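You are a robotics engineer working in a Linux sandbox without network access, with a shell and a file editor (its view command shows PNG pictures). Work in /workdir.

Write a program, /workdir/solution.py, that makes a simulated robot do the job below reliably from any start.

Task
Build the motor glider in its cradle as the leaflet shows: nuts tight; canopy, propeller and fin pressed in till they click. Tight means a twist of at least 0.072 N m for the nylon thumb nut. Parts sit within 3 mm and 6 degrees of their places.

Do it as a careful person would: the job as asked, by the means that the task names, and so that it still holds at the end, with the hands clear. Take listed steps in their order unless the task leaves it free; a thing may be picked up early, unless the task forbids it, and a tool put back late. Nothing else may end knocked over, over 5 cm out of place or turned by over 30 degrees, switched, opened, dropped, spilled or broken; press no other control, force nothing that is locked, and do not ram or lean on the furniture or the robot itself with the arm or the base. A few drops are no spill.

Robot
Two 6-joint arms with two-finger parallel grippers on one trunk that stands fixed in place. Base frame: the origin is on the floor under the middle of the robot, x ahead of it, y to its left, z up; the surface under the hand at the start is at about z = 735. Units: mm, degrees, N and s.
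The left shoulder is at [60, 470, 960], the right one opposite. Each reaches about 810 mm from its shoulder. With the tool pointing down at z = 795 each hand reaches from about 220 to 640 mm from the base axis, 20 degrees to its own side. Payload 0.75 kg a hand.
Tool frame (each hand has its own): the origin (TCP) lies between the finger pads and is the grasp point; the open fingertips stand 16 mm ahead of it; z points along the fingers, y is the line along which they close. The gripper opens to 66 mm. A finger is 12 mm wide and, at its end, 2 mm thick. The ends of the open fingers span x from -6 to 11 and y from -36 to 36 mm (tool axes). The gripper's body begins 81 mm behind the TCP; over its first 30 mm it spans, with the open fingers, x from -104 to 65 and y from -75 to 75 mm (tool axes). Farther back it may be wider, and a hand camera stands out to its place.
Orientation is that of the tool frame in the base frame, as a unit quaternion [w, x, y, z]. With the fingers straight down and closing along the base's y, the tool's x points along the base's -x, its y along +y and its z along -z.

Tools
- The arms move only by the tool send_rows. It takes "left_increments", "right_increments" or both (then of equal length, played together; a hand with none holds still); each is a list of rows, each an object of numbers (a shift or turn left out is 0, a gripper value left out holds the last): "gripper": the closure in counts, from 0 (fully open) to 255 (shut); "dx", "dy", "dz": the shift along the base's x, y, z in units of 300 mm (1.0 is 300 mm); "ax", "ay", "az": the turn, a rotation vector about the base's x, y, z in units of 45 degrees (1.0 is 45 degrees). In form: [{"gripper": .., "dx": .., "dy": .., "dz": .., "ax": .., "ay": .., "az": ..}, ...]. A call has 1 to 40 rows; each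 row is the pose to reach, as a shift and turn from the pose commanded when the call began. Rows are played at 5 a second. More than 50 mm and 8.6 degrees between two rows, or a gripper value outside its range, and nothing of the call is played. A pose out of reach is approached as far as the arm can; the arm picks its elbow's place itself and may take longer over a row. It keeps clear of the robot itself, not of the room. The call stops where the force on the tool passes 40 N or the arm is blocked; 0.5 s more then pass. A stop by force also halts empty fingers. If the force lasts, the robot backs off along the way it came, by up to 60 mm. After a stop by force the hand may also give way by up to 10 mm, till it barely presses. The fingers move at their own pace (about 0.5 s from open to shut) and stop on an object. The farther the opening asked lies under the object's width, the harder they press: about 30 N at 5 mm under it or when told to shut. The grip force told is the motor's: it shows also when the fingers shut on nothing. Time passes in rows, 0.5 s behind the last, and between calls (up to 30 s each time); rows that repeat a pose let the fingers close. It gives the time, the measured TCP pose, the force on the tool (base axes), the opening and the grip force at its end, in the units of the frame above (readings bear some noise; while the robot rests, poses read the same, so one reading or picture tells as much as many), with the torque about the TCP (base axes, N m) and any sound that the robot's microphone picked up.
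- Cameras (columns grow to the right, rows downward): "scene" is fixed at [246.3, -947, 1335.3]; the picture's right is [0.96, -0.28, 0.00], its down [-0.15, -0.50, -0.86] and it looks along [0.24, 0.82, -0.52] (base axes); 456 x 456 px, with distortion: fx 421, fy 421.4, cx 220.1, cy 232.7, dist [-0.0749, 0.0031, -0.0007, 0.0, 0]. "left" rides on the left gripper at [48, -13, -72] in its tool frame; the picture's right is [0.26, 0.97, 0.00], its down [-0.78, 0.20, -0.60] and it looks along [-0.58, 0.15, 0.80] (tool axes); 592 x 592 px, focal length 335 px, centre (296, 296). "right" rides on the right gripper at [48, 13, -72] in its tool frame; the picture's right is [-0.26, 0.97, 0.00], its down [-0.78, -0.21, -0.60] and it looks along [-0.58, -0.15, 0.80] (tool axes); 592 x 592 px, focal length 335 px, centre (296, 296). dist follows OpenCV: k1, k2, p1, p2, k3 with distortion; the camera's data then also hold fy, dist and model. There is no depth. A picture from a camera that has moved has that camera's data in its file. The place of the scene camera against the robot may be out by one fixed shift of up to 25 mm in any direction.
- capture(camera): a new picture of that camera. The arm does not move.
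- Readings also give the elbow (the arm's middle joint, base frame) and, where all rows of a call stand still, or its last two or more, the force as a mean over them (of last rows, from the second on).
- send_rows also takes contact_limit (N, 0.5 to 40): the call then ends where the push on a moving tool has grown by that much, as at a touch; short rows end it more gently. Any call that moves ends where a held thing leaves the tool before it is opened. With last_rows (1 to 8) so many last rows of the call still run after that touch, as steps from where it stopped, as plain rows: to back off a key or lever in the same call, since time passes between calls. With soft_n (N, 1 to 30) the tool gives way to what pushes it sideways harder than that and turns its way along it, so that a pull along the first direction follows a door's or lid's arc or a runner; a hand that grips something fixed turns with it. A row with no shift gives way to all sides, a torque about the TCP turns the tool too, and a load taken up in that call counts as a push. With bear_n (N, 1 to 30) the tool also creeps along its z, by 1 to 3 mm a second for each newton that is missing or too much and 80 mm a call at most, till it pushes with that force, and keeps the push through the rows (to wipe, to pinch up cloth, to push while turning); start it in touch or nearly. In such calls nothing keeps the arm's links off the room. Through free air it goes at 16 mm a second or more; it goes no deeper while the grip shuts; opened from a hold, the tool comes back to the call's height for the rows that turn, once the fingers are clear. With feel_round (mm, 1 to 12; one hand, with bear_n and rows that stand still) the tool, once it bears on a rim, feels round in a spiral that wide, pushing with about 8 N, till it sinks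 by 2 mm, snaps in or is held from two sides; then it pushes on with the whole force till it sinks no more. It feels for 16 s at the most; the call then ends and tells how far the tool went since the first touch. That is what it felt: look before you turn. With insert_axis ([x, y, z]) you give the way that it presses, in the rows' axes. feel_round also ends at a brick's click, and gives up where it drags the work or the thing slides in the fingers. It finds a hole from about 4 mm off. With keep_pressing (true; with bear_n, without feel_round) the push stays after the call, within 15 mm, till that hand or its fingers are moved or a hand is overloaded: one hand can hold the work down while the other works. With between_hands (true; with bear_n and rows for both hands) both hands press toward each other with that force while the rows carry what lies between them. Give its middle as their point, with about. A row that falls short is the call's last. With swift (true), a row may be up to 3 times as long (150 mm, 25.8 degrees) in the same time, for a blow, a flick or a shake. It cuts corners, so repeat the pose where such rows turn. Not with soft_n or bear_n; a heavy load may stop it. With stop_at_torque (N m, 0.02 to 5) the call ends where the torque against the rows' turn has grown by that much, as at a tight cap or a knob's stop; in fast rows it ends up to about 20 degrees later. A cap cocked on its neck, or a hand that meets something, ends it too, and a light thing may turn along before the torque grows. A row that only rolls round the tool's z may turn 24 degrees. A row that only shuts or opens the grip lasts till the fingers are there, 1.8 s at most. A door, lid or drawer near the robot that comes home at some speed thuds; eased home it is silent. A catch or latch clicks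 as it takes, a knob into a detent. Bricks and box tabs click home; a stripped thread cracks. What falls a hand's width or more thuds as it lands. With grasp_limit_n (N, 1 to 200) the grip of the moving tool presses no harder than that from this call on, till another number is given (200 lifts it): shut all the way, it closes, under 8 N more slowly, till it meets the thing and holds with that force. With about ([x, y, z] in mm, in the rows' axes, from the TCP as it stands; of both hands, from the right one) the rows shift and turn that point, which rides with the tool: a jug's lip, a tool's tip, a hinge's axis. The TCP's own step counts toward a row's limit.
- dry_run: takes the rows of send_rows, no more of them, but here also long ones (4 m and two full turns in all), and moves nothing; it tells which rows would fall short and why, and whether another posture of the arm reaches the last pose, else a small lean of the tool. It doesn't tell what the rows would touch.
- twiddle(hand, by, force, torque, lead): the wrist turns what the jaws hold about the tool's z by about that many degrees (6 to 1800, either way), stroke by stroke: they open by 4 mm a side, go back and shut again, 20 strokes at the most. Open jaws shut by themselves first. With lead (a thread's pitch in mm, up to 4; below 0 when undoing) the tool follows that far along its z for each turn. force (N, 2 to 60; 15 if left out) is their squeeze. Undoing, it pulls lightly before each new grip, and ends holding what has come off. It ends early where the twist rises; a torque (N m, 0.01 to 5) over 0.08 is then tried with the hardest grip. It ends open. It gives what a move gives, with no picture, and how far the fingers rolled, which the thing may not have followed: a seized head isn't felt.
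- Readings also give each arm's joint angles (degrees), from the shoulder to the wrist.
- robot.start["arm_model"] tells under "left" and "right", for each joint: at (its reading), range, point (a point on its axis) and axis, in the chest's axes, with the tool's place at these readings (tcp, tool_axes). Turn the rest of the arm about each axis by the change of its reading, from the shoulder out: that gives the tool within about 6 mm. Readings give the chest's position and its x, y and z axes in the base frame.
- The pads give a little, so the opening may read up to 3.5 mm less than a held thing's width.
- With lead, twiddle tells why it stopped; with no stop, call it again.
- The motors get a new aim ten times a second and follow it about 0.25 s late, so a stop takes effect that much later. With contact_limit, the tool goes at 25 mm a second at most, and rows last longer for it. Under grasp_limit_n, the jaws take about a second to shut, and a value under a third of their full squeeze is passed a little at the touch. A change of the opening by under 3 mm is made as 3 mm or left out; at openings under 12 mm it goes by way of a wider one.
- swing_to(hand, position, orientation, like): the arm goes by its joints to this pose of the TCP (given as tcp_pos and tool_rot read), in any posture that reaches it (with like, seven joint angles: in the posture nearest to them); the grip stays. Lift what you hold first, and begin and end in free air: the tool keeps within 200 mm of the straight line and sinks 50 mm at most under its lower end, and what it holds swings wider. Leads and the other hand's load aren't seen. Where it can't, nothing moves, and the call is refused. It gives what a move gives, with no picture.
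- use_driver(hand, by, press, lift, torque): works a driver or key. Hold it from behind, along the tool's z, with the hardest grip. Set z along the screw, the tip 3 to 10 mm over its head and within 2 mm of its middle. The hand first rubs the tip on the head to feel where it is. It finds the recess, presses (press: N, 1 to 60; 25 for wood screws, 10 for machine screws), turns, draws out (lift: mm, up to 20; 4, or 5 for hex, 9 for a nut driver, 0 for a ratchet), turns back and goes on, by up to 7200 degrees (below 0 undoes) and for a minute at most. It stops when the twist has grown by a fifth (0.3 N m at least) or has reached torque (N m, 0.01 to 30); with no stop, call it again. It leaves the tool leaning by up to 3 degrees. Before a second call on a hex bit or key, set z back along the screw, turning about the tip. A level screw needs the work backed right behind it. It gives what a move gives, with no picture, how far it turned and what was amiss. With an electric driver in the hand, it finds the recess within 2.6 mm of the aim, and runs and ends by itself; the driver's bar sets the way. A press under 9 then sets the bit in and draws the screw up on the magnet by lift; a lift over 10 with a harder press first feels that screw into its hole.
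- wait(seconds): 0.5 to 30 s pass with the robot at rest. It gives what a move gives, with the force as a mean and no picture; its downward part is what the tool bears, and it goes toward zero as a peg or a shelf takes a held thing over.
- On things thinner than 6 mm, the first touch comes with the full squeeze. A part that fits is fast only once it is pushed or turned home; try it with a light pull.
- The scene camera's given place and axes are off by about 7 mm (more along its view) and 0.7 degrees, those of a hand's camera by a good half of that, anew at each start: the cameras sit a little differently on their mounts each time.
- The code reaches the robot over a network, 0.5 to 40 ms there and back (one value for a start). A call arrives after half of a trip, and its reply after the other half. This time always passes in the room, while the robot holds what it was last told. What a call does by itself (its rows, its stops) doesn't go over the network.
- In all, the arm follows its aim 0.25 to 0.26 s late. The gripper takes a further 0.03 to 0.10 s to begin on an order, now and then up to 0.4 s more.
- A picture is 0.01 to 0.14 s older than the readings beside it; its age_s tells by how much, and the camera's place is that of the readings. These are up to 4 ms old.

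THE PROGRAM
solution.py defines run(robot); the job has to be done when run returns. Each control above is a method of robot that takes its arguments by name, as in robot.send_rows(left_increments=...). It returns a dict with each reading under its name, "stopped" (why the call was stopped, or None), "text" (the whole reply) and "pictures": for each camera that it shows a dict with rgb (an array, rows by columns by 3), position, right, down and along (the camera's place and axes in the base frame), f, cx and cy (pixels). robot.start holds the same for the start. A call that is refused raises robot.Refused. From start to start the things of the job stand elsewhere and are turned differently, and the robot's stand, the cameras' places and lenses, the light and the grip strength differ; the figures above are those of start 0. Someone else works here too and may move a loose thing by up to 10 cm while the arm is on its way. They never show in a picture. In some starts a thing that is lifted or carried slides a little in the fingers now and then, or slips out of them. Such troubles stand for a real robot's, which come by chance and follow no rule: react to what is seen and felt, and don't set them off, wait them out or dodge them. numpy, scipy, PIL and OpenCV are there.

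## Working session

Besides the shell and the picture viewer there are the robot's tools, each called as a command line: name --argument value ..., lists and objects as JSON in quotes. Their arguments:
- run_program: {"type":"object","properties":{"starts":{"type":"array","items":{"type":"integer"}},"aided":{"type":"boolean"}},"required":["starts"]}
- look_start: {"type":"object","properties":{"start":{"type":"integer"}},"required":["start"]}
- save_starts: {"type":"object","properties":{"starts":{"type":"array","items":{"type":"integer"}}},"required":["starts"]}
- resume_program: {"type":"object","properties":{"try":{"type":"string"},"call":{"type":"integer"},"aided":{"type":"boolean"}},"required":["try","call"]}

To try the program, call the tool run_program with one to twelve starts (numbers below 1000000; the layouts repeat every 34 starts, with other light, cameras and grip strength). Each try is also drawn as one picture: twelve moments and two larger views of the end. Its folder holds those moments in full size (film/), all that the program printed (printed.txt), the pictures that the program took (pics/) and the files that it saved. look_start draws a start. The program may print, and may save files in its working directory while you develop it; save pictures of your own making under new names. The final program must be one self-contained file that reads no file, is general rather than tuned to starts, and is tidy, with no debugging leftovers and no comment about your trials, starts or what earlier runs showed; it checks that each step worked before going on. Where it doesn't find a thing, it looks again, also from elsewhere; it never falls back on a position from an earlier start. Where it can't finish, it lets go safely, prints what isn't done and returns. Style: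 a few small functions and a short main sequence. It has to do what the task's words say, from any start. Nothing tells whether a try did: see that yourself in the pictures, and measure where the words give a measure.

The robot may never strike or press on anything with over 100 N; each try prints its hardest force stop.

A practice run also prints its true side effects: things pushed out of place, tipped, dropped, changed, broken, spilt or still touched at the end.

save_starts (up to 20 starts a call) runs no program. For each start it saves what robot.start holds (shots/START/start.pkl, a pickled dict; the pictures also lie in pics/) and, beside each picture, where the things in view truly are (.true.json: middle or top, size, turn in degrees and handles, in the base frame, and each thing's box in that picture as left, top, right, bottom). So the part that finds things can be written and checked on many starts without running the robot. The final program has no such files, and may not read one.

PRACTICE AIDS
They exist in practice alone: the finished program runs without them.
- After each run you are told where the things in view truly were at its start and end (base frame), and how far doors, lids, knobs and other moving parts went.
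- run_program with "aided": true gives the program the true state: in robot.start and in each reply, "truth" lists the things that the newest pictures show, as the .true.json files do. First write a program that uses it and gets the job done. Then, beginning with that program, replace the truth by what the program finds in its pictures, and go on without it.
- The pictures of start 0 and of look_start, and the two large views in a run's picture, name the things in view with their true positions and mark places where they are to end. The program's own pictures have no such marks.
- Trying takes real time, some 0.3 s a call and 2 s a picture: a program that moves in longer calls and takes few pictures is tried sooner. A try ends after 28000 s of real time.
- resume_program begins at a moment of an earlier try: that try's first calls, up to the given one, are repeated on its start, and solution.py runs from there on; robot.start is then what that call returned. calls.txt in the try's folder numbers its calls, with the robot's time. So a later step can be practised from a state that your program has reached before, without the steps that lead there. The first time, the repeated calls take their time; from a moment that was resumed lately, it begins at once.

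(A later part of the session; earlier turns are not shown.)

```bash
cd /workdir; cat src/c_view.py src/d_arm.py
```

```text
from b_model import *  #DEV


# ---------------------------------------------------------------- pictures

def quality(fit):
    """The share of a fitted outline that lies on edges of the picture."""
    return fit[2] / (fit[3] + 10)


class View:
    """A picture with the pose of its camera and the things that may hide others in it."""

    def __init__(self, picture, camera):
        self.rgb = cv2.GaussianBlur(picture['rgb'].astype('f4'), (0, 0), 0.7)
        self.focal, self.centre = picture['f'], np.array([picture['cx'], picture['cy']]) - 0.5
        self.size = self.rgb.shape[0]
        self.camera = camera

    @staticmethod
    def planned(camera):
        """A blank view, to work out what a hand's camera would see."""
        return View(dict(rgb=np.zeros((592, 1, 3)), f=335, cx=296, cy=296), camera)

    def project(self, points):
        local = apply(inv(self.camera), points)
        return local[..., :2] / np.maximum(local[..., 2:], 1.0) * self.focal + self.centre

    def rays(self, pixels):
        return unit(np.c_[(pixels - self.centre) / self.focal, np.ones(len(pixels))]) @ self.camera[:3, :3].T

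    def on_level(self, pixels, height):
        rays = self.rays(np.atleast_2d(pixels))
        return self.camera[:3, 3] + rays * ((height - self.camera[2, 3]) / np.minimum(rays[:, 2:], -1e-3))

    def inside(self, pixels, margin):
        return np.all((pixels > margin) & (pixels < self.size - 1 - margin), -1)

    def colours(self, pixels):
        return cv2.remap(self.rgb, pixels.astype('f4'), None, cv2.INTER_LINEAR, borderMode=cv2.BORDER_REPLICATE)

    def depths(self, pixels, shape, frame):
        """For each solid of the shape, how far away it is behind each pixel."""
        eye, rays = apply(inv(frame), self.camera[:3, 3]), self.rays(pixels) @ frame[:3, :3]
        return np.array([solid.hit(eye, rays) for solid in shape.solids])

    def across(self, points, tangents):
        """Pixels of edge points, and the unit steps in the picture that lead outward across the edge."""
        pixels = self.project(points)
        along = unit(self.project(points + 0.1 * tangents) - pixels)
        return pixels, np.c_[-along[:, 1], along[:, 0]]

    def samples(self, shape, frame, others, spacing=4.0):
        """Points on the shape's edges that are in plain sight, in its own frame, with their tangents and tints."""
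        eye, found = apply(inv(frame), self.camera[:3, 3]), [np.zeros((0, 11))]
        for index, item in enumerate(shape.solids + shape.marks):
            for a, b in item.outline(eye) if item.tint is not None else ():
                count = int(min(norm(np.subtract(*self.project(apply(frame, (a, b))))) / spacing + 0.6, 150))
                shares = (np.arange(count)[:, None] + 0.5) / max(count, 1)
                found.append(np.c_[a + shares * (b - a), np.tile(np.r_[unit(b - a), item.tint, index, norm(b - a)], (count, 1))])
        found = np.vstack(found)
        found = found[self.inside(self.project(apply(frame, found[:, :3])), 4) & (apply(inv(self.camera) @ frame, found[:, :3])[:, 2] > 5)]
        pixels, outward = self.across(apply(frame, found[:, :3]), found[:, 3:6] @ frame[:3, :3].T)
        away, owner = norm(found[:, :3] - eye, axis=1), found[:, 9].astype(int)
        keep = self.depths(pixels, shape, frame).min(0) > away - 1.5
        beyond = self.depths(pixels + 2 * outward, shape, frame)
        for index, solid in enumerate(shape.solids):
            alike = [i for i, other in enumerate(shape.solids) if other.tint == solid.tint or other.tint is None]
            keep &= (owner != index) | np.isinf(beyond[alike].min(0))
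        for (other, place), side in itertools.product(others, (-3, 3)):
            keep &= self.depths(pixels + side * outward, other, place).min(0) > away - 0.5
        return found[keep, :3], found[keep, 3:6], found[keep, 6:9]

    def edges(self, pixels, outward, tints, reach):
        """Along each outward step, where the best edge of the right tint lies (nan where there is none)."""
        steps, along = np.arange(-reach - 3, reach + 3.1, 0.5), outward[:, ::-1] * (1, -1)
        lines = pixels[:, None] + steps[:, None] * outward[:, None]
        colours = sum(self.colours(lines + side * along[:, None]) for side in (-1.2, 0, 1.2)) / 3
        logs = np.log(colours + 12)
        contrast = np.einsum('ijk,ik->ij', logs[:, 2:-10] - logs[:, 10:-2], tints)
        slope = norm(colours[:, 6:-4] - colours[:, 4:-6], axis=2)
        before, here, after = slope[:, :-2], slope[:, 1:-1], slope[:, 2:]
        offsets = steps[6:-6]
        score = np.where((here >= before) & (here > after) & (here > 4) & (contrast > 0.1), np.minimum(contrast, 0.7), 0)
        score *= np.exp(-(offsets / reach) ** 2)
        rows, best = np.arange(len(pixels)), score.argmax(1)
        before, here, after = before[rows, best], here[rows, best], after[rows, best]
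        exact = offsets[best] + 0.25 * (after - before) / np.maximum(2 * here - before - after, 1e-6)
        return np.where(score[rows, best] > 0, exact, np.nan)

    def contrasts(self, shape, frame, shifts):
        """How well the shape's outline stands out with the shape shifted along its own axes by each of these."""
        points, tangents, tints = self.samples(shape, frame, ())
        _, outward = self.across(apply(frame, points), tangents @ frame[:3, :3].T)
        pixels = self.project(apply(frame, points + shifts[:, None]))
        inner, outer = [np.log(self.colours(pixels + side * outward) + 12) for side in (-4, 4)]
        return np.clip(np.sum((inner - outer) * tints, 2), 0, 0.5).mean(1)

    def fit(self, shape, frame, doubt, others=(), reaches=(8, 4, 2), about=None):
        """Moves a shape from a guessed pose until its edges lie on the picture's.

        doubt is the guess's covariance for a step about the given point. Returns the pose, its covariance, the number
        of edge points that agree and the number that should be in sight.
        """
        about, guess = frame[:3, 3] if about is None else about, frame
        prior = weight = inv(doubt)
        agree = np.zeros(0, bool)
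        for reach in reaches:
            points, tangents, tints = self.samples(shape, frame, others)
            if len(points) < 6:
                return guess, doubt, 0, len(points)
            pixels, outward = self.across(apply(frame, points), tangents @ frame[:3, :3].T)
            offsets = self.edges(pixels, outward, tints, reach)
            seen = np.isfinite(offsets)
            targets = pixels + outward * np.nan_to_num(offsets)[:, None]
            for scale in np.maximum(reach * np.array([1, 0.5, 0.35, 0.25]), 0.6):
                world, done = apply(frame, points), between(guess, frame, about)
                pixels, local = self.project(world), apply(inv(self.camera), world)
                miss = np.sum((pixels - targets) * outward, 1)
                pull = np.c_[outward, -np.sum(outward * local[:, :2], 1) / local[:, 2]] * self.focal / local[:, 2:] @ self.camera[:3, :3].T
                slopes = np.c_[pull, np.radians(np.cross(world - about - done[:3], pull))]
                trust = seen / (1 + (miss / scale) ** 2) ** 2 / max(reach / 2, 1) ** 2
                weight = slopes.T @ (slopes * trust[:, None]) + prior
                frame = moved(frame, -np.linalg.solve(weight, slopes.T @ (trust * miss) + prior @ done), about + done[:3])
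            agree = seen & (np.abs(miss) < 1.2)
        return frame, inv(weight), int(agree.sum()), len(agree)

    def board_mask(self):
        red, green, blue = np.moveaxis(cv2.GaussianBlur(self.rgb, (0, 0), 1.0) + 2, 2, 0)
        return (blue > 1.25 * red) & (blue < 3.4 * red) & (green > 1.1 * red) & (blue > 1.08 * green) & (blue < 1.85 * green) & (blue > 40)

    def grid_lines(self):
        """Pixels on the middle of the board's thin pale lines, and the lines' directions there."""
        mask = cv2.erode(self.board_mask().astype('u1'), np.ones((9, 9), 'u1')) > 0
        if mask.sum() < 500:
            return np.zeros((0, 2)), np.zeros((0, 2))
        smooth = cv2.GaussianBlur(np.log(self.rgb[..., 0] + self.rgb[..., 1] + 10), (0, 0), 1.2)
        dx, dy = cv2.Sobel(smooth, -1, 1, 0) / 8, cv2.Sobel(smooth, -1, 0, 1) / 8
        xx, xy, yy = [cv2.GaussianBlur(cv2.Sobel(a, -1, i, 1 - i) / 8, (0, 0), 0.6) for a, i in ((dx, 1), (dx, 0), (dy, 0))]
        strength = np.hypot((xx - yy) / 2, xy)
        crest = np.maximum(strength - (xx + yy) / 2, 0) * mask
        cos2, sin2, total = [cv2.GaussianBlur(a * crest, (0, 0), 3) for a in ((yy - xx) / 2, -xy, strength)]
        nx, ny = np.cos(np.arctan2(sin2, cos2) / 2), np.sin(np.arctan2(sin2, cos2) / 2)
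        bend = xx * nx * nx + 2 * xy * nx * ny + yy * ny * ny
        shift = -(dx * nx + dy * ny) / np.minimum(bend, -1e-6)
        on = mask & (bend < -3.5 * np.median(np.abs(bend[mask]))) & (np.abs(shift) < 0.55) & (np.hypot(cos2, sin2) > 0.7 * total)
        _, labels, boxes, _ = cv2.connectedComponentsWithStats(cv2.dilate(on.astype('u1'), np.ones((3, 3), 'u1')))
        on &= (np.hypot(boxes[:, 2], boxes[:, 3]) > 14)[labels]
        return np.argwhere(on)[:, ::-1] + shift[on][:, None] * np.c_[nx[on], ny[on]], np.c_[-ny[on], nx[on]]

    def find_board(self, landmarks, doubt, hand):
        """Corrects a camera pose that is far off by the outlines of the board and the big things on it.

        Returns the pose's covariance, or None where they don't fit.
        """
        sparse = np.argwhere(np.ones((self.size // 10,) * 2))[:, ::-1] * 10
        sparse = sparse[(self.rays(sparse)[:, 2] < -0.4) & (self.rgb[sparse[:, 1], sparse[:, 0]].max(1) > 60)]
        votes, spots = np.where(self.board_mask()[sparse[:, 1], sparse[:, 0]], 1, -0.5), self.on_level(sparse, 0)
        shifts, eye, tries = np.arange(-250, 251, 5), self.camera[:3, 3], []
        for turn in range(-12, 13, 4):
            turned_spots = (spots - eye) @ rot(turn * Z).T + eye
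            on_x, on_y = [1.0 * (np.abs(turned_spots[:, i] + shifts[:, None]) < BOARD_HALF[i]) for i in (0, 1)]
            scores = on_x * votes @ on_y.T
            i, j = np.unravel_index(scores.argmax(), scores.shape)
            tries.append((scores[i, j], np.array([shifts[i], shifts[j], 0, 0, 0, turn])))
        fits, step = [], max(tries, key=lambda entry: entry[0])[1]
        below = apply(inv(moved(self.camera, step)), np.r_[eye[:2] + step[:2], 0])
        for tilt in ((0, 0), (3, 3), (3, -3), (-3, 3), (-3, -3)):
            camera = moved(self.camera, step)
            camera = moved(camera, np.r_[0, 0, 0, tilt, 0], apply(camera, below))
            frame, sure, agree, expected = self.fit(landmarks, self.camera @ inv(camera), doubt, [hand], (32, 20, 12, 6, 3, 2), eye)
            fits.append((agree, expected, frame, sure))
        agree, expected, frame, sure = max(fits, key=lambda entry: entry[0])
        self.camera = inv(frame) @ self.camera
        return 4 * sure + spread(1, 1, 1, 0.2, 0.2, 0.2) if agree > max(150, 0.7 * expected) else None

    def fit_grid(self, doubt):
        """Refines the camera's pose from the grid; returns the weight of that measurement, or None if there is none."""
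        pixels, directions = self.grid_lines()
        steep = self.rays(pixels)[:, 2] < -0.3
        pixels, directions, guess = pixels[steep], directions[steep], self.camera
        if len(pixels) < 100:
            return None
        planes = unit(np.cross(self.rays(pixels), self.rays(pixels + directions)))
        axes = (np.abs(planes[:, 1]) < np.abs(planes[:, 0])).astype(int)
        straight = np.abs(planes[np.arange(len(axes)), axes]) < 0.12
        pixels, along = pixels[straight], np.eye(3)[axes[straight]]
        for scale in (8, 5, 3, 2, 1, 1, 0.6, 0.6):
            rays, spots = self.rays(pixels), self.on_level(pixels, 0)
            for i, lines in enumerate(GRID):
                spots[:, i] = np.where(along[:, i], spots[:, i], lines[np.abs(spots[:, i, None] - lines).argmin(1)])
            planes = np.cross(spots - self.camera[:3, 3], along)
            gain = self.focal / norm((planes @ self.camera[:3, :3])[:, :2], axis=1) / (rays @ self.camera[:3, 2])
            miss = gain * np.sum(planes * rays, 1)
            slopes = gain[:, None] * np.c_[np.cross(rays, along), np.radians(np.cross(rays, planes))]
            weighted = slopes.T / (1 + (miss / scale) ** 2) ** 2 / 4
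            self.camera = moved(self.camera, -np.linalg.solve(weighted @ slopes + inv(doubt) / 4, weighted @ miss + inv(doubt) / 4 @ between(guess, self.camera)))
        agree = np.abs(miss) < 1.2
        return weighted @ slopes + inv(doubt) / 4 if agree.sum() > 80 and agree.mean() > 0.6 else None
from c_view import *  #DEV


# ---------------------------------------------------------------- the arms

UPPER_ARM, FOREARM, HAND = np.array([59.55, 0.0, 300.0]), 300.0, 199.8
LOWEST, HIGHEST = np.array([-120, -90, 18, -150, 12, -166]), np.array([120, 66, 160, 150, 120, 166])
STICTION = np.array([0.23, 0.42, 0.3, 0.07, 0.07, 0.07])
STIFFNESS = np.radians([43, 265, 227, 78, 37, 10.4]) * 1000
SCATTER = spread(0.8, 0.8, 0.8, 0.25, 0.25, 0.25)


def tool_for(joints):
    """The tool's pose, from the shoulder."""
    upper = rot(joints[0] * Z) @ rot(joints[1] * Y)
    fore = upper @ rot(joints[2] * Y)
    hand = fore @ rot(joints[3] * Z) @ rot(joints[4] * Y) @ rot(joints[5] * Z)
    return pose(upper @ UPPER_ARM + FOREARM * fore[:, 2] + HAND * hand[:, 2], hand)


def joints_for(tools):
    """Joint angles for one or many tool poses; out of reach the arm is stretched toward them."""
    wrist = tools[..., :3, 3] - HAND * tools[..., :3, 2]
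    (x, y, z), far, upper, crook = np.moveaxis(wrist, -1, 0), norm(wrist, axis=-1), norm(UPPER_ARM), np.arctan2(*UPPER_ARM[::2])
    waist = np.arctan2(y, x)
    shoulder = np.arctan2(np.hypot(x, y), z) - np.arccos(np.clip((far ** 2 + upper ** 2 - FOREARM ** 2) / (2 * upper * far), -1, 1)) - crook
    elbow = np.arccos(np.clip((far ** 2 - upper ** 2 - FOREARM ** 2) / (2 * upper * FOREARM), -1, 1)) + crook
    (cw, cp), (sw, sp) = np.cos([waist, shoulder + elbow])[..., None], np.sin([waist, shoulder + elbow])[..., None]
    out, side, up = cw * tools[..., 0, :3] + sw * tools[..., 1, :3], cw * tools[..., 1, :3] - sw * tools[..., 0, :3], tools[..., 2, :3]
    down, along = cp * out - sp * up, sp * out + cp * up
    return np.degrees(np.stack([waist, shoulder, elbow, np.arctan2(side[..., 2], down[..., 2]), np.arccos(np.clip(along[..., 2], -1, 1)),
                                np.arctan2(along[..., 1], -along[..., 0])], -1))


def strain(joints, slack=0):
    """How awkward a posture is: it grows near the joints' ends and as the arm stretches, and is inf out of reach."""
    spare = np.minimum(joints - LOWEST, HIGHEST - joints).min(-1) + slack
    return np.where(spare > 0, 8 / (np.abs(spare) + 4) + (np.maximum(52 - joints[..., 2], 0) / 12) ** 2, np.inf)


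def slopes(function, values, about=None):
    """How the pose that a function gives changes with each of its values."""
    here = function(values)
    return np.array([between(here, function(values + step), about) for step in 0.01 * np.eye(len(values))]).T / 0.01


def subdivided(path, shift=32.0, turn=7.0):
    """A path of joint angles in steps that move the tool by no more than these."""
    result = []
    for start, end in zip(path, path[1:]):
        tools = [tool_for(joints) for joints in np.linspace(start, end, 7)]
        steps = np.array([between(a, b) for a, b in zip(tools, tools[1:])])
        count = 6 * max(norm(steps[:, :3], axis=1).max() / shift, norm(steps[:, 3:], axis=1).max() / turn)
        result += list(np.linspace(start, end, int(count) + 2)[1:])
    return np.array(result)


def as_rows(steps):
    return [dict(zip(('dx', 'dy', 'dz', 'ax', 'ay', 'az'), step)) for step in (np.array(steps) / (300, 300, 300, 45, 45, 45)).tolist()]


def camera_of(picture):
    return pose(picture['position'], np.array([picture['right'], picture['down'], picture['along']]).T)


class Arm:
    """One arm with its hand and camera. It learns how its readings differ from where the hand truly is."""

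    def __init__(self, robot, side):
        self.robot, self.side = robot, side
        self.shoulder = np.add(robot.start['chest position'], robot.start['arm_model'][side]['point'][1])
        self.rest = np.array([-8 if side == 'left' else 8, -8, 95, 0, 85, 0])
        self.errors = np.zeros(24)
        self.error_doubt = spread(40, 40, 8, 0.7, 0.7, 0.7, 0.7, 0.7, 0.7, 3, 3, 3, 1, 1, 1, 0.4, 0.4, 0.4, *np.sqrt(np.diag(SCATTER)))
        self.read(robot.start)
        self.mount = self.nominal_mount = inv(tool_for(self.joints)) @ pose(-self.shoulder) @ camera_of(robot.start['pictures'][side])
        self.mount_quality, self.looked_from, self.located = 0, self.joints, False
        self.load = self.hold = self.aim = None

    def read(self, reply):
        w, *axis = reply[self.side + '_tool_rot']
        turn = 2 * np.degrees(np.arctan2(norm(axis), w)) * unit(np.array(axis))
        self.joints = joints_for(pose(reply[self.side + '_tcp_pos'] - self.shoulder, turn))
        self.gap, self.squeeze = reply[self.side + '_finger_gap'], reply[self.side + '_grip_force']
        self.force, self.moment = np.array(reply[self.side + '_wrist_force']), np.array(reply[self.side + '_moment'])
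        return reply

    def ends(self, errors):
        """What the errors put before and behind the chain of joints; the last six hold only near the present posture."""
        tip = errors[12:18] + errors[18:]
        return pose(self.shoulder - (520, 0, 747) + errors[:3], errors[3:6]), pose(tip[:3], tip[3:])

    def tool_at(self, joints, errors=None):
        errors = self.errors if errors is None else errors
        base, tip = self.ends(errors)
        return base @ tool_for(joints + errors[6:12]) @ tip

    def joints_at(self, tools):
        base, tip = self.ends(self.errors)
        return joints_for(inv(base) @ tools @ inv(tip)) - self.errors[6:12]

    @property
    def tool(self):
        return self.tool_at(self.joints)

    @property
    def hand(self):
        return fingers(self.gap), self.tool

    @property
    def parked(self):
        return norm(self.joints - self.rest) < 6

    @property
    def board(self):
        """The board's pose in the robot's base frame."""
        return inv(self.ends(self.errors)[0] @ pose(-self.shoulder))

    def board_moved(self, shift, roughness=1.0):
        """Allows for a move of the board that is known only roughly."""
        levers = np.zeros((24, 3))
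        levers[:2, :2], levers[:3, 2], levers[5, 2] = np.eye(2), np.radians(np.cross(Z, self.ends(self.errors)[0][:3, 3])), 1
        self.errors[:3] -= shift
        self.error_doubt = self.error_doubt + levers @ spread(*roughness * np.array([20, 15, 3])) @ levers.T

    # ------------------------------------------------------------ seeing

    def capture(self):
        return self.robot.capture(camera=self.side)['pictures'][self.side]

    def camera_at(self, errors):
        return self.tool_at(self.joints, errors) @ self.mount

    def look(self, picture=None, landmarks=None):
        """Takes a picture, and improves the arm's calibration by what it shows of the board."""
        picture = picture or self.capture()
        kept = np.r_[np.ones(18), np.full(6, 0.97 * np.exp(-norm(self.joints - self.looked_from) / 40))]
        self.errors, self.error_doubt, self.looked_from = kept * self.errors, np.outer(kept, kept) * self.error_doubt, self.joints
        self.error_doubt[18:, 18:] += (1 - kept[-1] ** 2) * SCATTER
        view, change = View(picture, self.camera_at(self.errors)), slopes(self.camera_at, self.errors)
        doubt = change @ self.error_doubt @ change.T + SCATTER
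        if landmarks and (np.diag(doubt)[:3].max() > 7 ** 2 or np.diag(doubt)[3:].max() > 1.5 ** 2):
            doubt = view.find_board(landmarks, doubt, (fingers(self.gap - 6), self.tool))
        weight = view.fit_grid(doubt) if doubt is not None and self.mount_quality else None
        self.located = weight is not None
        if self.located:
            self.calibrate(view.camera, inv(weight) + SCATTER / 100)
        view.camera = self.camera_at(self.errors)
        return view

    def calibrate(self, camera, doubt):
        """Fits the errors to a pose that the camera is measured to have."""
        before = self.errors
        for _ in range(3):
            change = slopes(self.camera_at, self.errors)
            gain = self.error_doubt @ change.T @ inv(change @ self.error_doubt @ change.T + doubt)
            self.errors = before + gain @ (between(self.camera_at(self.errors), camera) + change @ (self.errors - before))
        self.error_doubt = self.error_doubt - gain @ change @ self.error_doubt
        self.error_doubt = (self.error_doubt + self.error_doubt.T) / 2

    def find_fingers(self, picture):
        """Measures where the camera sits on the hand, unless an earlier picture showed the fingers better."""
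        view, shape, shifts, fits = View(picture, self.nominal_mount), fingers(self.gap), corners(*3 * [np.linspace(-9, 9, 13)]), []
        scores = view.contrasts(shape, pose(), shifts)
        for _ in range(6):
            shift = shifts[scores.argmax()]
            scores[norm(shifts - shift, axis=1) < 3] = 0
            fits.append(view.fit(shape, pose(shift), spread(4, 4, 4, 0.4, 0.4, 0.4), reaches=(6, 4, 2)))
        best = max(fits, key=quality)
        note('fingers', best[2:], between(pose(), best[0]))  #DEV
        if quality(best) > max(0.8, self.mount_quality + 0.02):
            self.mount, self.mount_quality = inv(best[0]) @ self.nominal_mount, quality(best)

    # ------------------------------------------------------------ moving

    def holds(self):
        least = self.width / 4 if self.load.foam else self.width - 4.5
        return self.squeeze > 1 and least < self.gap < self.width + 3

    def step(self, steps, gap=None, **options):
        """Sends shifts and turns from the pose last commanded. Foam that gives in the grip is reported as lost; then it goes on."""
        start, rows, gaps = tool_for(self.joints) if self.aim is None else self.aim, as_rows(steps), np.broadcast_to(gap, len(steps))
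        for row, opening in zip(rows, gaps if gap is not None else ()):
            row['gripper'] = int(np.clip((66.2 - opening) / 0.2612, 0, 255)) if opening else 255
        reply = self.read(self.robot.send_rows(**{self.side + '_increments': rows}, **options))
        stopped = reply['stopped'] or ''
        if self.aim is not None:
            self.aim = tool_for(self.joints) if stopped else moved(self.aim, steps[-1])
        if 'left the tool' in stopped and (self.load is None or self.holds()):
            rest, row = np.array([between(tool_for(self.joints), moved(start, step)) for step in steps]), int(re.search(r'\d+', stopped)[0])
            done = min(range(max(row - 3, 1), row + 1), key=lambda index: norm(rest[index - 1]))
            return self.step(rest[done:], None if gap is None else gaps[done:]) if done < len(rest) else reply
        if stopped and 'reach' not in stopped and 'short' not in stopped:
            raise Trouble(stopped)
        return reply

    def send(self, aims, gap=None, touching=False):
        """Sends joint angles. In free air the arm is taken to be where it was last sent; in touch its aim is kept track of."""
        start = tool_for(self.joints) if self.aim is None else self.aim
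        self.aim = start if touching else None
        return self.step([between(start, tool_for(aim)) for aim in aims], gap)

    def play(self, path, gap=None):
        """Goes through joint angles from where the arm is now, a little ahead of them to overcome friction."""
        lead = STICTION * np.tanh(np.diff(np.vstack([self.joints, path]), axis=0) / 0.1)
        return self.send(np.vstack([path + lead, path[-1] + lead[-1], path[-1]]), gap)

    def follow(self, path, gap=None):
        """Goes along a path of any length through free air."""
        path = subdivided([self.joints, *path])
        while len(path):
            turns = [norm(rotvec(tool_for(joints) @ inv(tool_for(self.joints)))) for joints in path[:36]]
            count = int(np.sum(np.maximum.accumulate(turns) < 150))
            self.play(path[:count], gap)
            path = path[count:]
            path = subdivided([self.joints, *path], 40, 8) if len(path) else path

    def glide(self, goal, gap=None):
        """Goes to a tool pose near by on a straight line."""
        start, change = self.tool, between(self.tool, goal)
        count = int(max(norm(change[:3]) / 10, norm(change[3:]) / 5)) + 1
        path = self.joints_at(np.array([moved(start, change * share) for share in np.linspace(0, 1, count + 1)[1:]]))
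        path[:, 2] = np.maximum(path[:, 2], 17)
        self.play(path, gap)

    def close_in(self, goal, straight, way=Z, gap=None):
        """Backs off and comes to a pose, on a straight line for the last stretch.

        The joints always arrive from the same side, so friction shifts them alike each time and a repeat makes up for it.
        """
        axes = self.ends(self.errors)[0][:3, :3]
        step, way = (between(self.tool, goal).reshape(2, 3) @ axes).ravel(), way @ axes
        aside = rot(self.joints[0] * Z) @ (-9, 8, 14) + 8 * (way - way[2] * Z)
        clear, top = max(straight + step[:3] @ way, 0) * way, step + np.r_[straight * way + aside, 0, 0, 0]
        start = np.r_[clear, 0, 0, 0]
        count = int(max(norm((top - start)[:3]) / 20, norm(top[3:]) / 4)) + 2
        rows = [start] * (1 + int(norm(clear) / 10)) if clear.any() else []
        rows = [row * (index + 1) / len(rows) for index, row in enumerate(rows)] + [*np.linspace(start, top, count)[1:], top, top]
        rows += [top - np.r_[share * aside, 0, 0, 0] for share in (0.3, 0.55, 0.8)]
        rows += [step + np.r_[height * way, 0, 0, 0] for height in np.linspace(straight, 0, int(straight / 3) + 2)]
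        self.step(rows, gap)

    def miss(self, goal, point):
        """How far a point that rides with the tool is from its mark at the goal, and how far the tool is turned."""
        return between(goal, self.tool, point)

    def pushing(self, tool, force, point):
        """The joint angles to aim for so that the tool, if it is held up at a pose, pushes with a force at a point."""
        joints = self.joints_at(tool)
        return joints + np.degrees(slopes(self.tool_at, joints, point)[:3].T @ force) / STIFFNESS

    def push(self, goal, force, point, rows=4):
        start, end = self.joints if self.aim is None else joints_for(self.aim), self.pushing(goal, force, point)
        count = max(rows, len(subdivided([start, end], 25, 5)))
        return self.send([*np.linspace(start, end, count + 1)[1:], end], touching=True)

    def relax(self):
        """Takes back whatever the arm aims beyond where it is."""
        if self.aim is not None:
            self.send(subdivided([joints_for(self.aim), self.joints], 15, 3))

    def grip(self, gap, force=200):
        self.step([np.zeros(6)], gap, grasp_limit_n=force)
```

```bash
cd /workdir; cat src/e_kit.py src/f_plan.py
```

```text
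from d_arm import *  #DEV


# ---------------------------------------------------------------- the parts and how to hold them

SKEWS = list(itertools.product((0, -15, 15, -30, 30), (0, -12, 12)))


def askew(tools, swing, tilt):
    """Tool poses swung about the upright and tilted sideways; a loose part lines up with the fingers as they shut."""
    result = pose(turn=swing * Z) @ tools @ moved(pose(), (0, 0, 0, tilt, 0, 0), PINCH)
    result[..., :3, 3] += (tools - result)[..., :3, :] @ np.r_[PINCH, 1]
    return result


def pinches(point, axis, width, leans, cost=0.0):
    """Tool poses in a part's frame that close along an axis on a point, each with the width held and a cost."""
    result = []
    for lean, across in itertools.product(leans, (axis, -axis)):
        along = rot(lean * axis) @ (X if axis[2] else -Z)
        turn = np.c_[np.cross(across, along), across, along]
        result.append((pose(point - turn @ PINCH, turn), width, cost))
    return result


def box_pinches(size, high):
    result = pinches(high * Z, X, size[0], range(-55, 56, 5)) + pinches(high * Z, Y, size[1], range(-55, 56, 5), 0.3)
    return result + [grip for axis, width in zip((X, Y, Z), size) for grip in pinches(size[2] / 2 * Z, axis, width, range(0, 360, 15), 1)]


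def rests(shape):
    """The poses in which a shape lies on a level top at the origin, the upright one first."""
    planes, result = ConvexHull(shape.points).equations, []
    heights = -(planes[:, :3] @ shape.middle + planes[:, 3])
    for down in (-Z, X, -X, Y, -Y, Z):
        best = np.argmin(heights + 1000 * (planes[:, :3] @ down < 0.95))
        axis = np.cross(planes[best, :3], -Z)
        turn = rot(angle(planes[best, :3], -Z) * (unit(axis) if norm(axis) > 1e-6 else Y))
        result.append(pose(heights[best] * Z - turn @ shape.middle, turn))
    return result


class Part:
    """A piece of the kit. Its seat is in the fuselage's frame; it goes in against its way, and over its depth.

    Twins are the turns that leave it looking the same. Foam gives under the fingers.
    """

    def __init__(self, name, shape, seat, depth, grips, twins=1, home=None, way=Z, clicks=False, foam=False, squeeze=200, drops=False):
        self.name, self.shape, self.seat, self.depth, self.way, self.clicks = name, shape, pose(seat), depth, way, clicks
        self.grips, self.widths, self.costs = map(np.array, zip(*grips))
        self.twins = np.array([pose(turn=turn * Z) for turn in np.arange(twins) * 360 / twins])
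        self.rests, self.cloud = rests(shape), shape.cloud(6)
        self.crown = np.array([0, -5, shape.high[2]])
        self.frame, self.home, self.lost_at, self.done, self.foam, self.squeeze, self.drops = home, home, None, False, foam, squeeze, drops


def kit():
    """The parts in the leaflet's order."""
    leans = range(-55, 56, 5)
    battery, receiver = Shape([Solid(bevelled(16, 44, 20, 1.5), YELLOW)]), Shape([Solid(bevelled(14, 22, 20, 1.5), DARK)])
    parts = [Part('battery', battery, (0, 136, 54), 10, box_pinches((16, 44, 20), 15), 2),
             Part('receiver', receiver, (0, 96, 54), 10, box_pinches((14, 22, 20), 15), 2)]
    grips = pinches((0, 5, 15), X, 11, range(-55, 11, 5)) + pinches(15 * Z, Y, 22, leans) + box_pinches((11, 22, 20), 15)[92:]
    parts += [Part('servo', servo_shape(), (0, y, 54), 10, grips) for y in (-39, -71)]
    grips = [grip for y, z in ((0, 6), (-18, 6), (16, 6), (-34, 6), (28, 5), (8, 11), (-25, 11))
             for grip in pinches((0, y, z), X, 42, leans, abs(y) / 12 + (z - 6) / 3)]
    parts.append(Part('canopy', canopy_shape(), (0, 123.3, DECK), 16, grips, clicks=True))
    parts.append(Part('propeller', propeller_shape(), (0, 200, 56), 12, pinches((0, 16, -1), X, 26, leans),
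                      home=pose((2, 370, 21), 8.5 * Y), way=Y, clicks=True))
    grips = pinches((0, 0, 1.3), Y, 59.3, range(-15, 16, 5))
    parts.append(Part('tailplane', tailplane_shape(), (0, -176, DECK), 4, grips, home=pose((20, -285, 10)), foam=True, drops=True))
    parts.append(Part('fin', fin_shape(), (0, -176, 53), 16, pinches((0, -3, 32), X, 5, leans), home=pose((100, -385, 0)),
                      clicks=True, foam=True))
    grips = [grip for lean in range(-10, 31, 5) for grip in pinches((0, -33, 3.4 + abs(lean - 9) / 14), X, 32, [lean])]
    parts.append(Part('wing', WING, (0, 28, 80), 20, grips, home=WING_HOME, foam=True, squeeze=7))
    grips = pinches(7.5 * Z, Y, 15.5, range(-135, 136, 5)) + pinches(6 * Z, Z, 12, range(0, 360, 15), 1)
    return parts + [Part('nut', nut_shape(), (0, y, THREAD_START), 7, grips, 24) for y in STUDS]
from e_kit import *  #DEV


# ---------------------------------------------------------------- planning

Carry = collections.namedtuple('Carry', 'arm grip start take end last')


def room(things, points, slack=0.0):
    """The least room between some points and the things."""
    return min(shape.distance(apply(inv(frame), points), np.broadcast_to(slack, len(points))) for shape, frame in things)


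def assembled(parts):
    """The fuselage with these parts in their seats."""
    shapes = [FUSELAGE] + [part.shape.at(part.seat) for part in parts]
    return Shape([solid for shape in shapes for solid in shape.solids], [mark for shape in shapes for mark in shape.marks])


class Bench:
    """The arms and what is known of the things on the table."""

    def __init__(self, robot):
        self.robot, self.arms = robot, [Arm(robot, side) for side in ('left', 'right')]
        self.parts, self.glider, self.fuselage = kit(), FUSELAGE, FUSELAGE_HOME

    def board_place(self):
        return np.mean([arm.board[:3, 3] for arm in self.arms], 0)

    def board_distance(self):
        return self.board_place()[0]

    def set_done(self, part, done):
        part.done = done
        self.glider = assembled([part for part in self.parts if part.done])

    def things(self, but=None):
        away = [but] + [arm.load for arm in self.arms]
        lying = [(part.shape, part.frame) for part in self.parts if part not in away and not part.done and part.frame is not None]
        return [(STANDS, pose()), (self.glider, self.fuselage)] + lying

    def obstacles(self, but=None):
        return [(GROUND, pose()), (BEAM, inv(self.arms[0].board))] + self.things(but)

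    def landmarks(self):
        """The big things by which the board is known."""
        shapes = [shape.at(frame) for shape, frame in self.things() if shape is self.glider or shape is WING]
        return Shape([solid for shape in shapes for solid in shape.solids], [MAT] + shapes[0].marks[:3])

    def opening(self, part, frame, hold, width):
        """How far the fingers can open round a part that lies at a frame without touching anything, or None."""
        things, tool = self.obstacles(part), frame @ hold
        for gap in np.minimum(width + np.array([1.5, 22, 14, 7]), 66):
            points, slack = hand_cloud(gap)
            free = all(room([thing], apply(tool, points), slack) > max(gap - width, 5) / 10 for thing in things)
            if gap < width + 2 and not free:
                break
            if gap > width + 2 and free and (part.foam or room([(part.shape, inv(hold))], points) > 2):
                return gap
        return None

    def hold_costs(self, part, frames, way=Z, skew=(0, 0)):
        """How awkward each grip is for each arm with the part at each frame; inf where it is out of reach."""
        tools = askew(np.asarray(frames)[:, None] @ part.grips, *skew)
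        leans = np.degrees(np.arccos(np.clip(-tools[..., 2, 2], -1, 1)))
        fair = leans < np.where(tools[..., 2, 0] > 0, 46, 56)
        costs = np.full((len(frames), len(self.arms), len(part.grips)), np.inf, 'f4')
        for index, arm in enumerate(self.arms):
            strains = [strain(arm.joints_at(pose(way * height) @ tools[fair])) for height in (0, part.depth + 8)]
            costs[:, index][fair] = (leans[fair] / 25) ** 2 + np.maximum(*strains)
        return costs + part.costs + norm(skew) / 3

    def spots(self, part, beyond):
        """Free places for putting a part down, that far from the board's middle line or more, and how crowded each is."""
        half = norm(part.shape.high - part.shape.low) / 2
        places = corners(np.arange(-145, 130, 15), [y for y in range(-420, 421, 30) if abs(y) >= beyond], [0])
        things = self.things(part) + [(assembled(self.parts), self.fuselage)]
        free = np.min([solid.distance(apply(inv(frame), places + lift * Z)) for shape, frame in things for solid in shape.solids
                       for lift in (8, 50, 90)], 0)
        free = np.minimum(np.minimum(free, 70), (BOARD_HALF - np.abs(places[:, :2])).min(1) + 8) - half
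        chosen = []
        for index in np.argsort(-free):
            if free[index] > 6 and all(norm(places[index] - places[other]) > 70 for other in chosen):
                chosen.append(index)
        return places[chosen], 25 / (free[chosen] + 10)

    def stops(self, part, rests, beyond=0):
        """Frames in which a part could be put down, and the costs of holding it there."""
        places, crowded = self.spots(part, beyond)
        frames = np.array([pose(place, turn * Z) @ rest for place in places for turn in range(0, 360, 30) for rest in rests]).reshape(-1, 4, 4)
        return frames, self.hold_costs(part, frames) + np.repeat(crowded, 12 * len(rests))[:, None, None]

    def chain(self, part, takes, goals, stops=None):
        """The cheapest way to one of the goals, with up to two stops: its cost and its first carry, or None.

        Takes are the ways to pick the part up, as (frame, skew) with the costs of each grip; those found blocked are struck out.
        """
        (starts, first), ends = takes, len(goals[0])
        frames, costs = goals if stops is None else map(np.concatenate, zip(goals, stops))
        free = functools.cache(lambda node, grip: self.opening(part, frames[node], part.grips[grip], part.widths[grip]))
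        while True:
            onward, stages = np.where(np.arange(len(frames)) < ends, 0, np.inf), []
            for _ in range(3):
                totals = costs + onward[:, None, None]
                stages.append((totals.argmin(0), costs + totals.min(0)))
                onward = np.minimum(onward, stages[-1][1].min((1, 2)) + 4)
            totals = first + totals.min(0)
            for start, arm, grip in zip(*np.unravel_index(np.argsort(totals, None)[:np.isfinite(totals).sum()], totals.shape)):
                frame, skew = starts[start]
                take = inv(frame) @ askew(frame @ part.grips[grip], *skew)
                if self.opening(part, frame, take, part.widths[grip]):
                    break
                first[start, :, grip] = np.inf
            else:
                return None
            node = stages.pop()[0][arm, grip]
            carry, needs = Carry(self.arms[arm], grip, frame, take, frames[node], node < ends), [(node, grip)]
            while node >= ends:
                targets, finish = stages.pop()
                hold = np.unravel_index(finish[node].argmin(), finish[node].shape)
                needs += [(node, hold[1]), (targets[hold], hold[1])]
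                node = targets[hold]
            blocked = [need for need in needs if not free(*need)]
            if not blocked:
                return totals[start, arm, grip], carry
            for node, grip in blocked:
                costs[node, :, grip] = np.inf

    def takes(self, part, skews=SKEWS):
        frames = part.frame @ part.twins
        return [(frame, skew) for skew in skews for frame in frames], np.concatenate([self.hold_costs(part, frames, Z, skew) for skew in skews])

    def seats(self, part):
        frames = self.fuselage @ part.seat @ part.twins
        return frames, 2 * self.hold_costs(part, frames, part.way)

    def plan(self, part, aside=False):
        """The next carry toward a part's seat or to a place aside, by way of free places where that is much easier, or None."""
        takes, goals = self.takes(part), self.stops(part, part.rests[:1], 270) if aside else self.seats(part)
        best = self.chain(part, takes, goals)
        for rests, fair in ((part.rests[:1], 8), (part.rests[:3], 1000)):
            if best is None or (best[0] > fair and part.home is None):
                best = self.chain(part, takes, goals, self.stops(part, rests))

    def stays_in_reach(self, part):
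        """Whether a part will still be easy to take when the parts before it have been built in."""
        glider, self.glider = self.glider, assembled(self.parts[:self.parts.index(part)])
        best = self.chain(part, self.takes(part, SKEWS[:1]), self.seats(part))
        self.glider = glider
        return best is not None and best[0] < 9

    def route(self, arm, goal, gap):
        """Joint angles that lead to the goal's, over whatever is in the way."""
        points = np.r_[hand_cloud(gap)[0][::4], np.zeros((0, 3)) if arm.load is None else apply(arm.hold, arm.load.cloud)]

        def clearance(joints):
            return room(self.obstacles(), apply(arm.tool_at(joints), points))

        needed = min(20, clearance(arm.joints) - 1, clearance(goal) - 1)
        for lift in (0, 4, 8, 14, 22, 32):
            up = np.array([0, -lift, 0, 0, 0, 0])
            path = [arm.joints + up, goal + up, goal] if lift else [goal]
            over = subdivided([arm.joints + up, goal + up], 15, 6)
            if all(clearance(joints) > (20 if lift else needed) for joints in over):
                break
        return path

    def travel(self, arm, goal, gap=None):
        """Takes a hand to a pose in free air; the other hand makes way first."""
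        other = self.arms[arm is self.arms[0]]
        if other.aim is None and min(norm((other.tool - tool)[:2, 3]) for tool in np.linspace(arm.tool, goal, 6)) < 400:
            self.park(other)
        joints = np.clip(arm.joints_at(goal), LOWEST - 4, HIGHEST + 4)
        arm.follow(self.route(arm, joints, arm.gap if gap is None else max(gap, arm.gap)), gap)

    def park(self, arm):
        if not arm.parked:
            arm.follow(self.route(arm, arm.rest, 66), 66 if arm.load is None else None)
```

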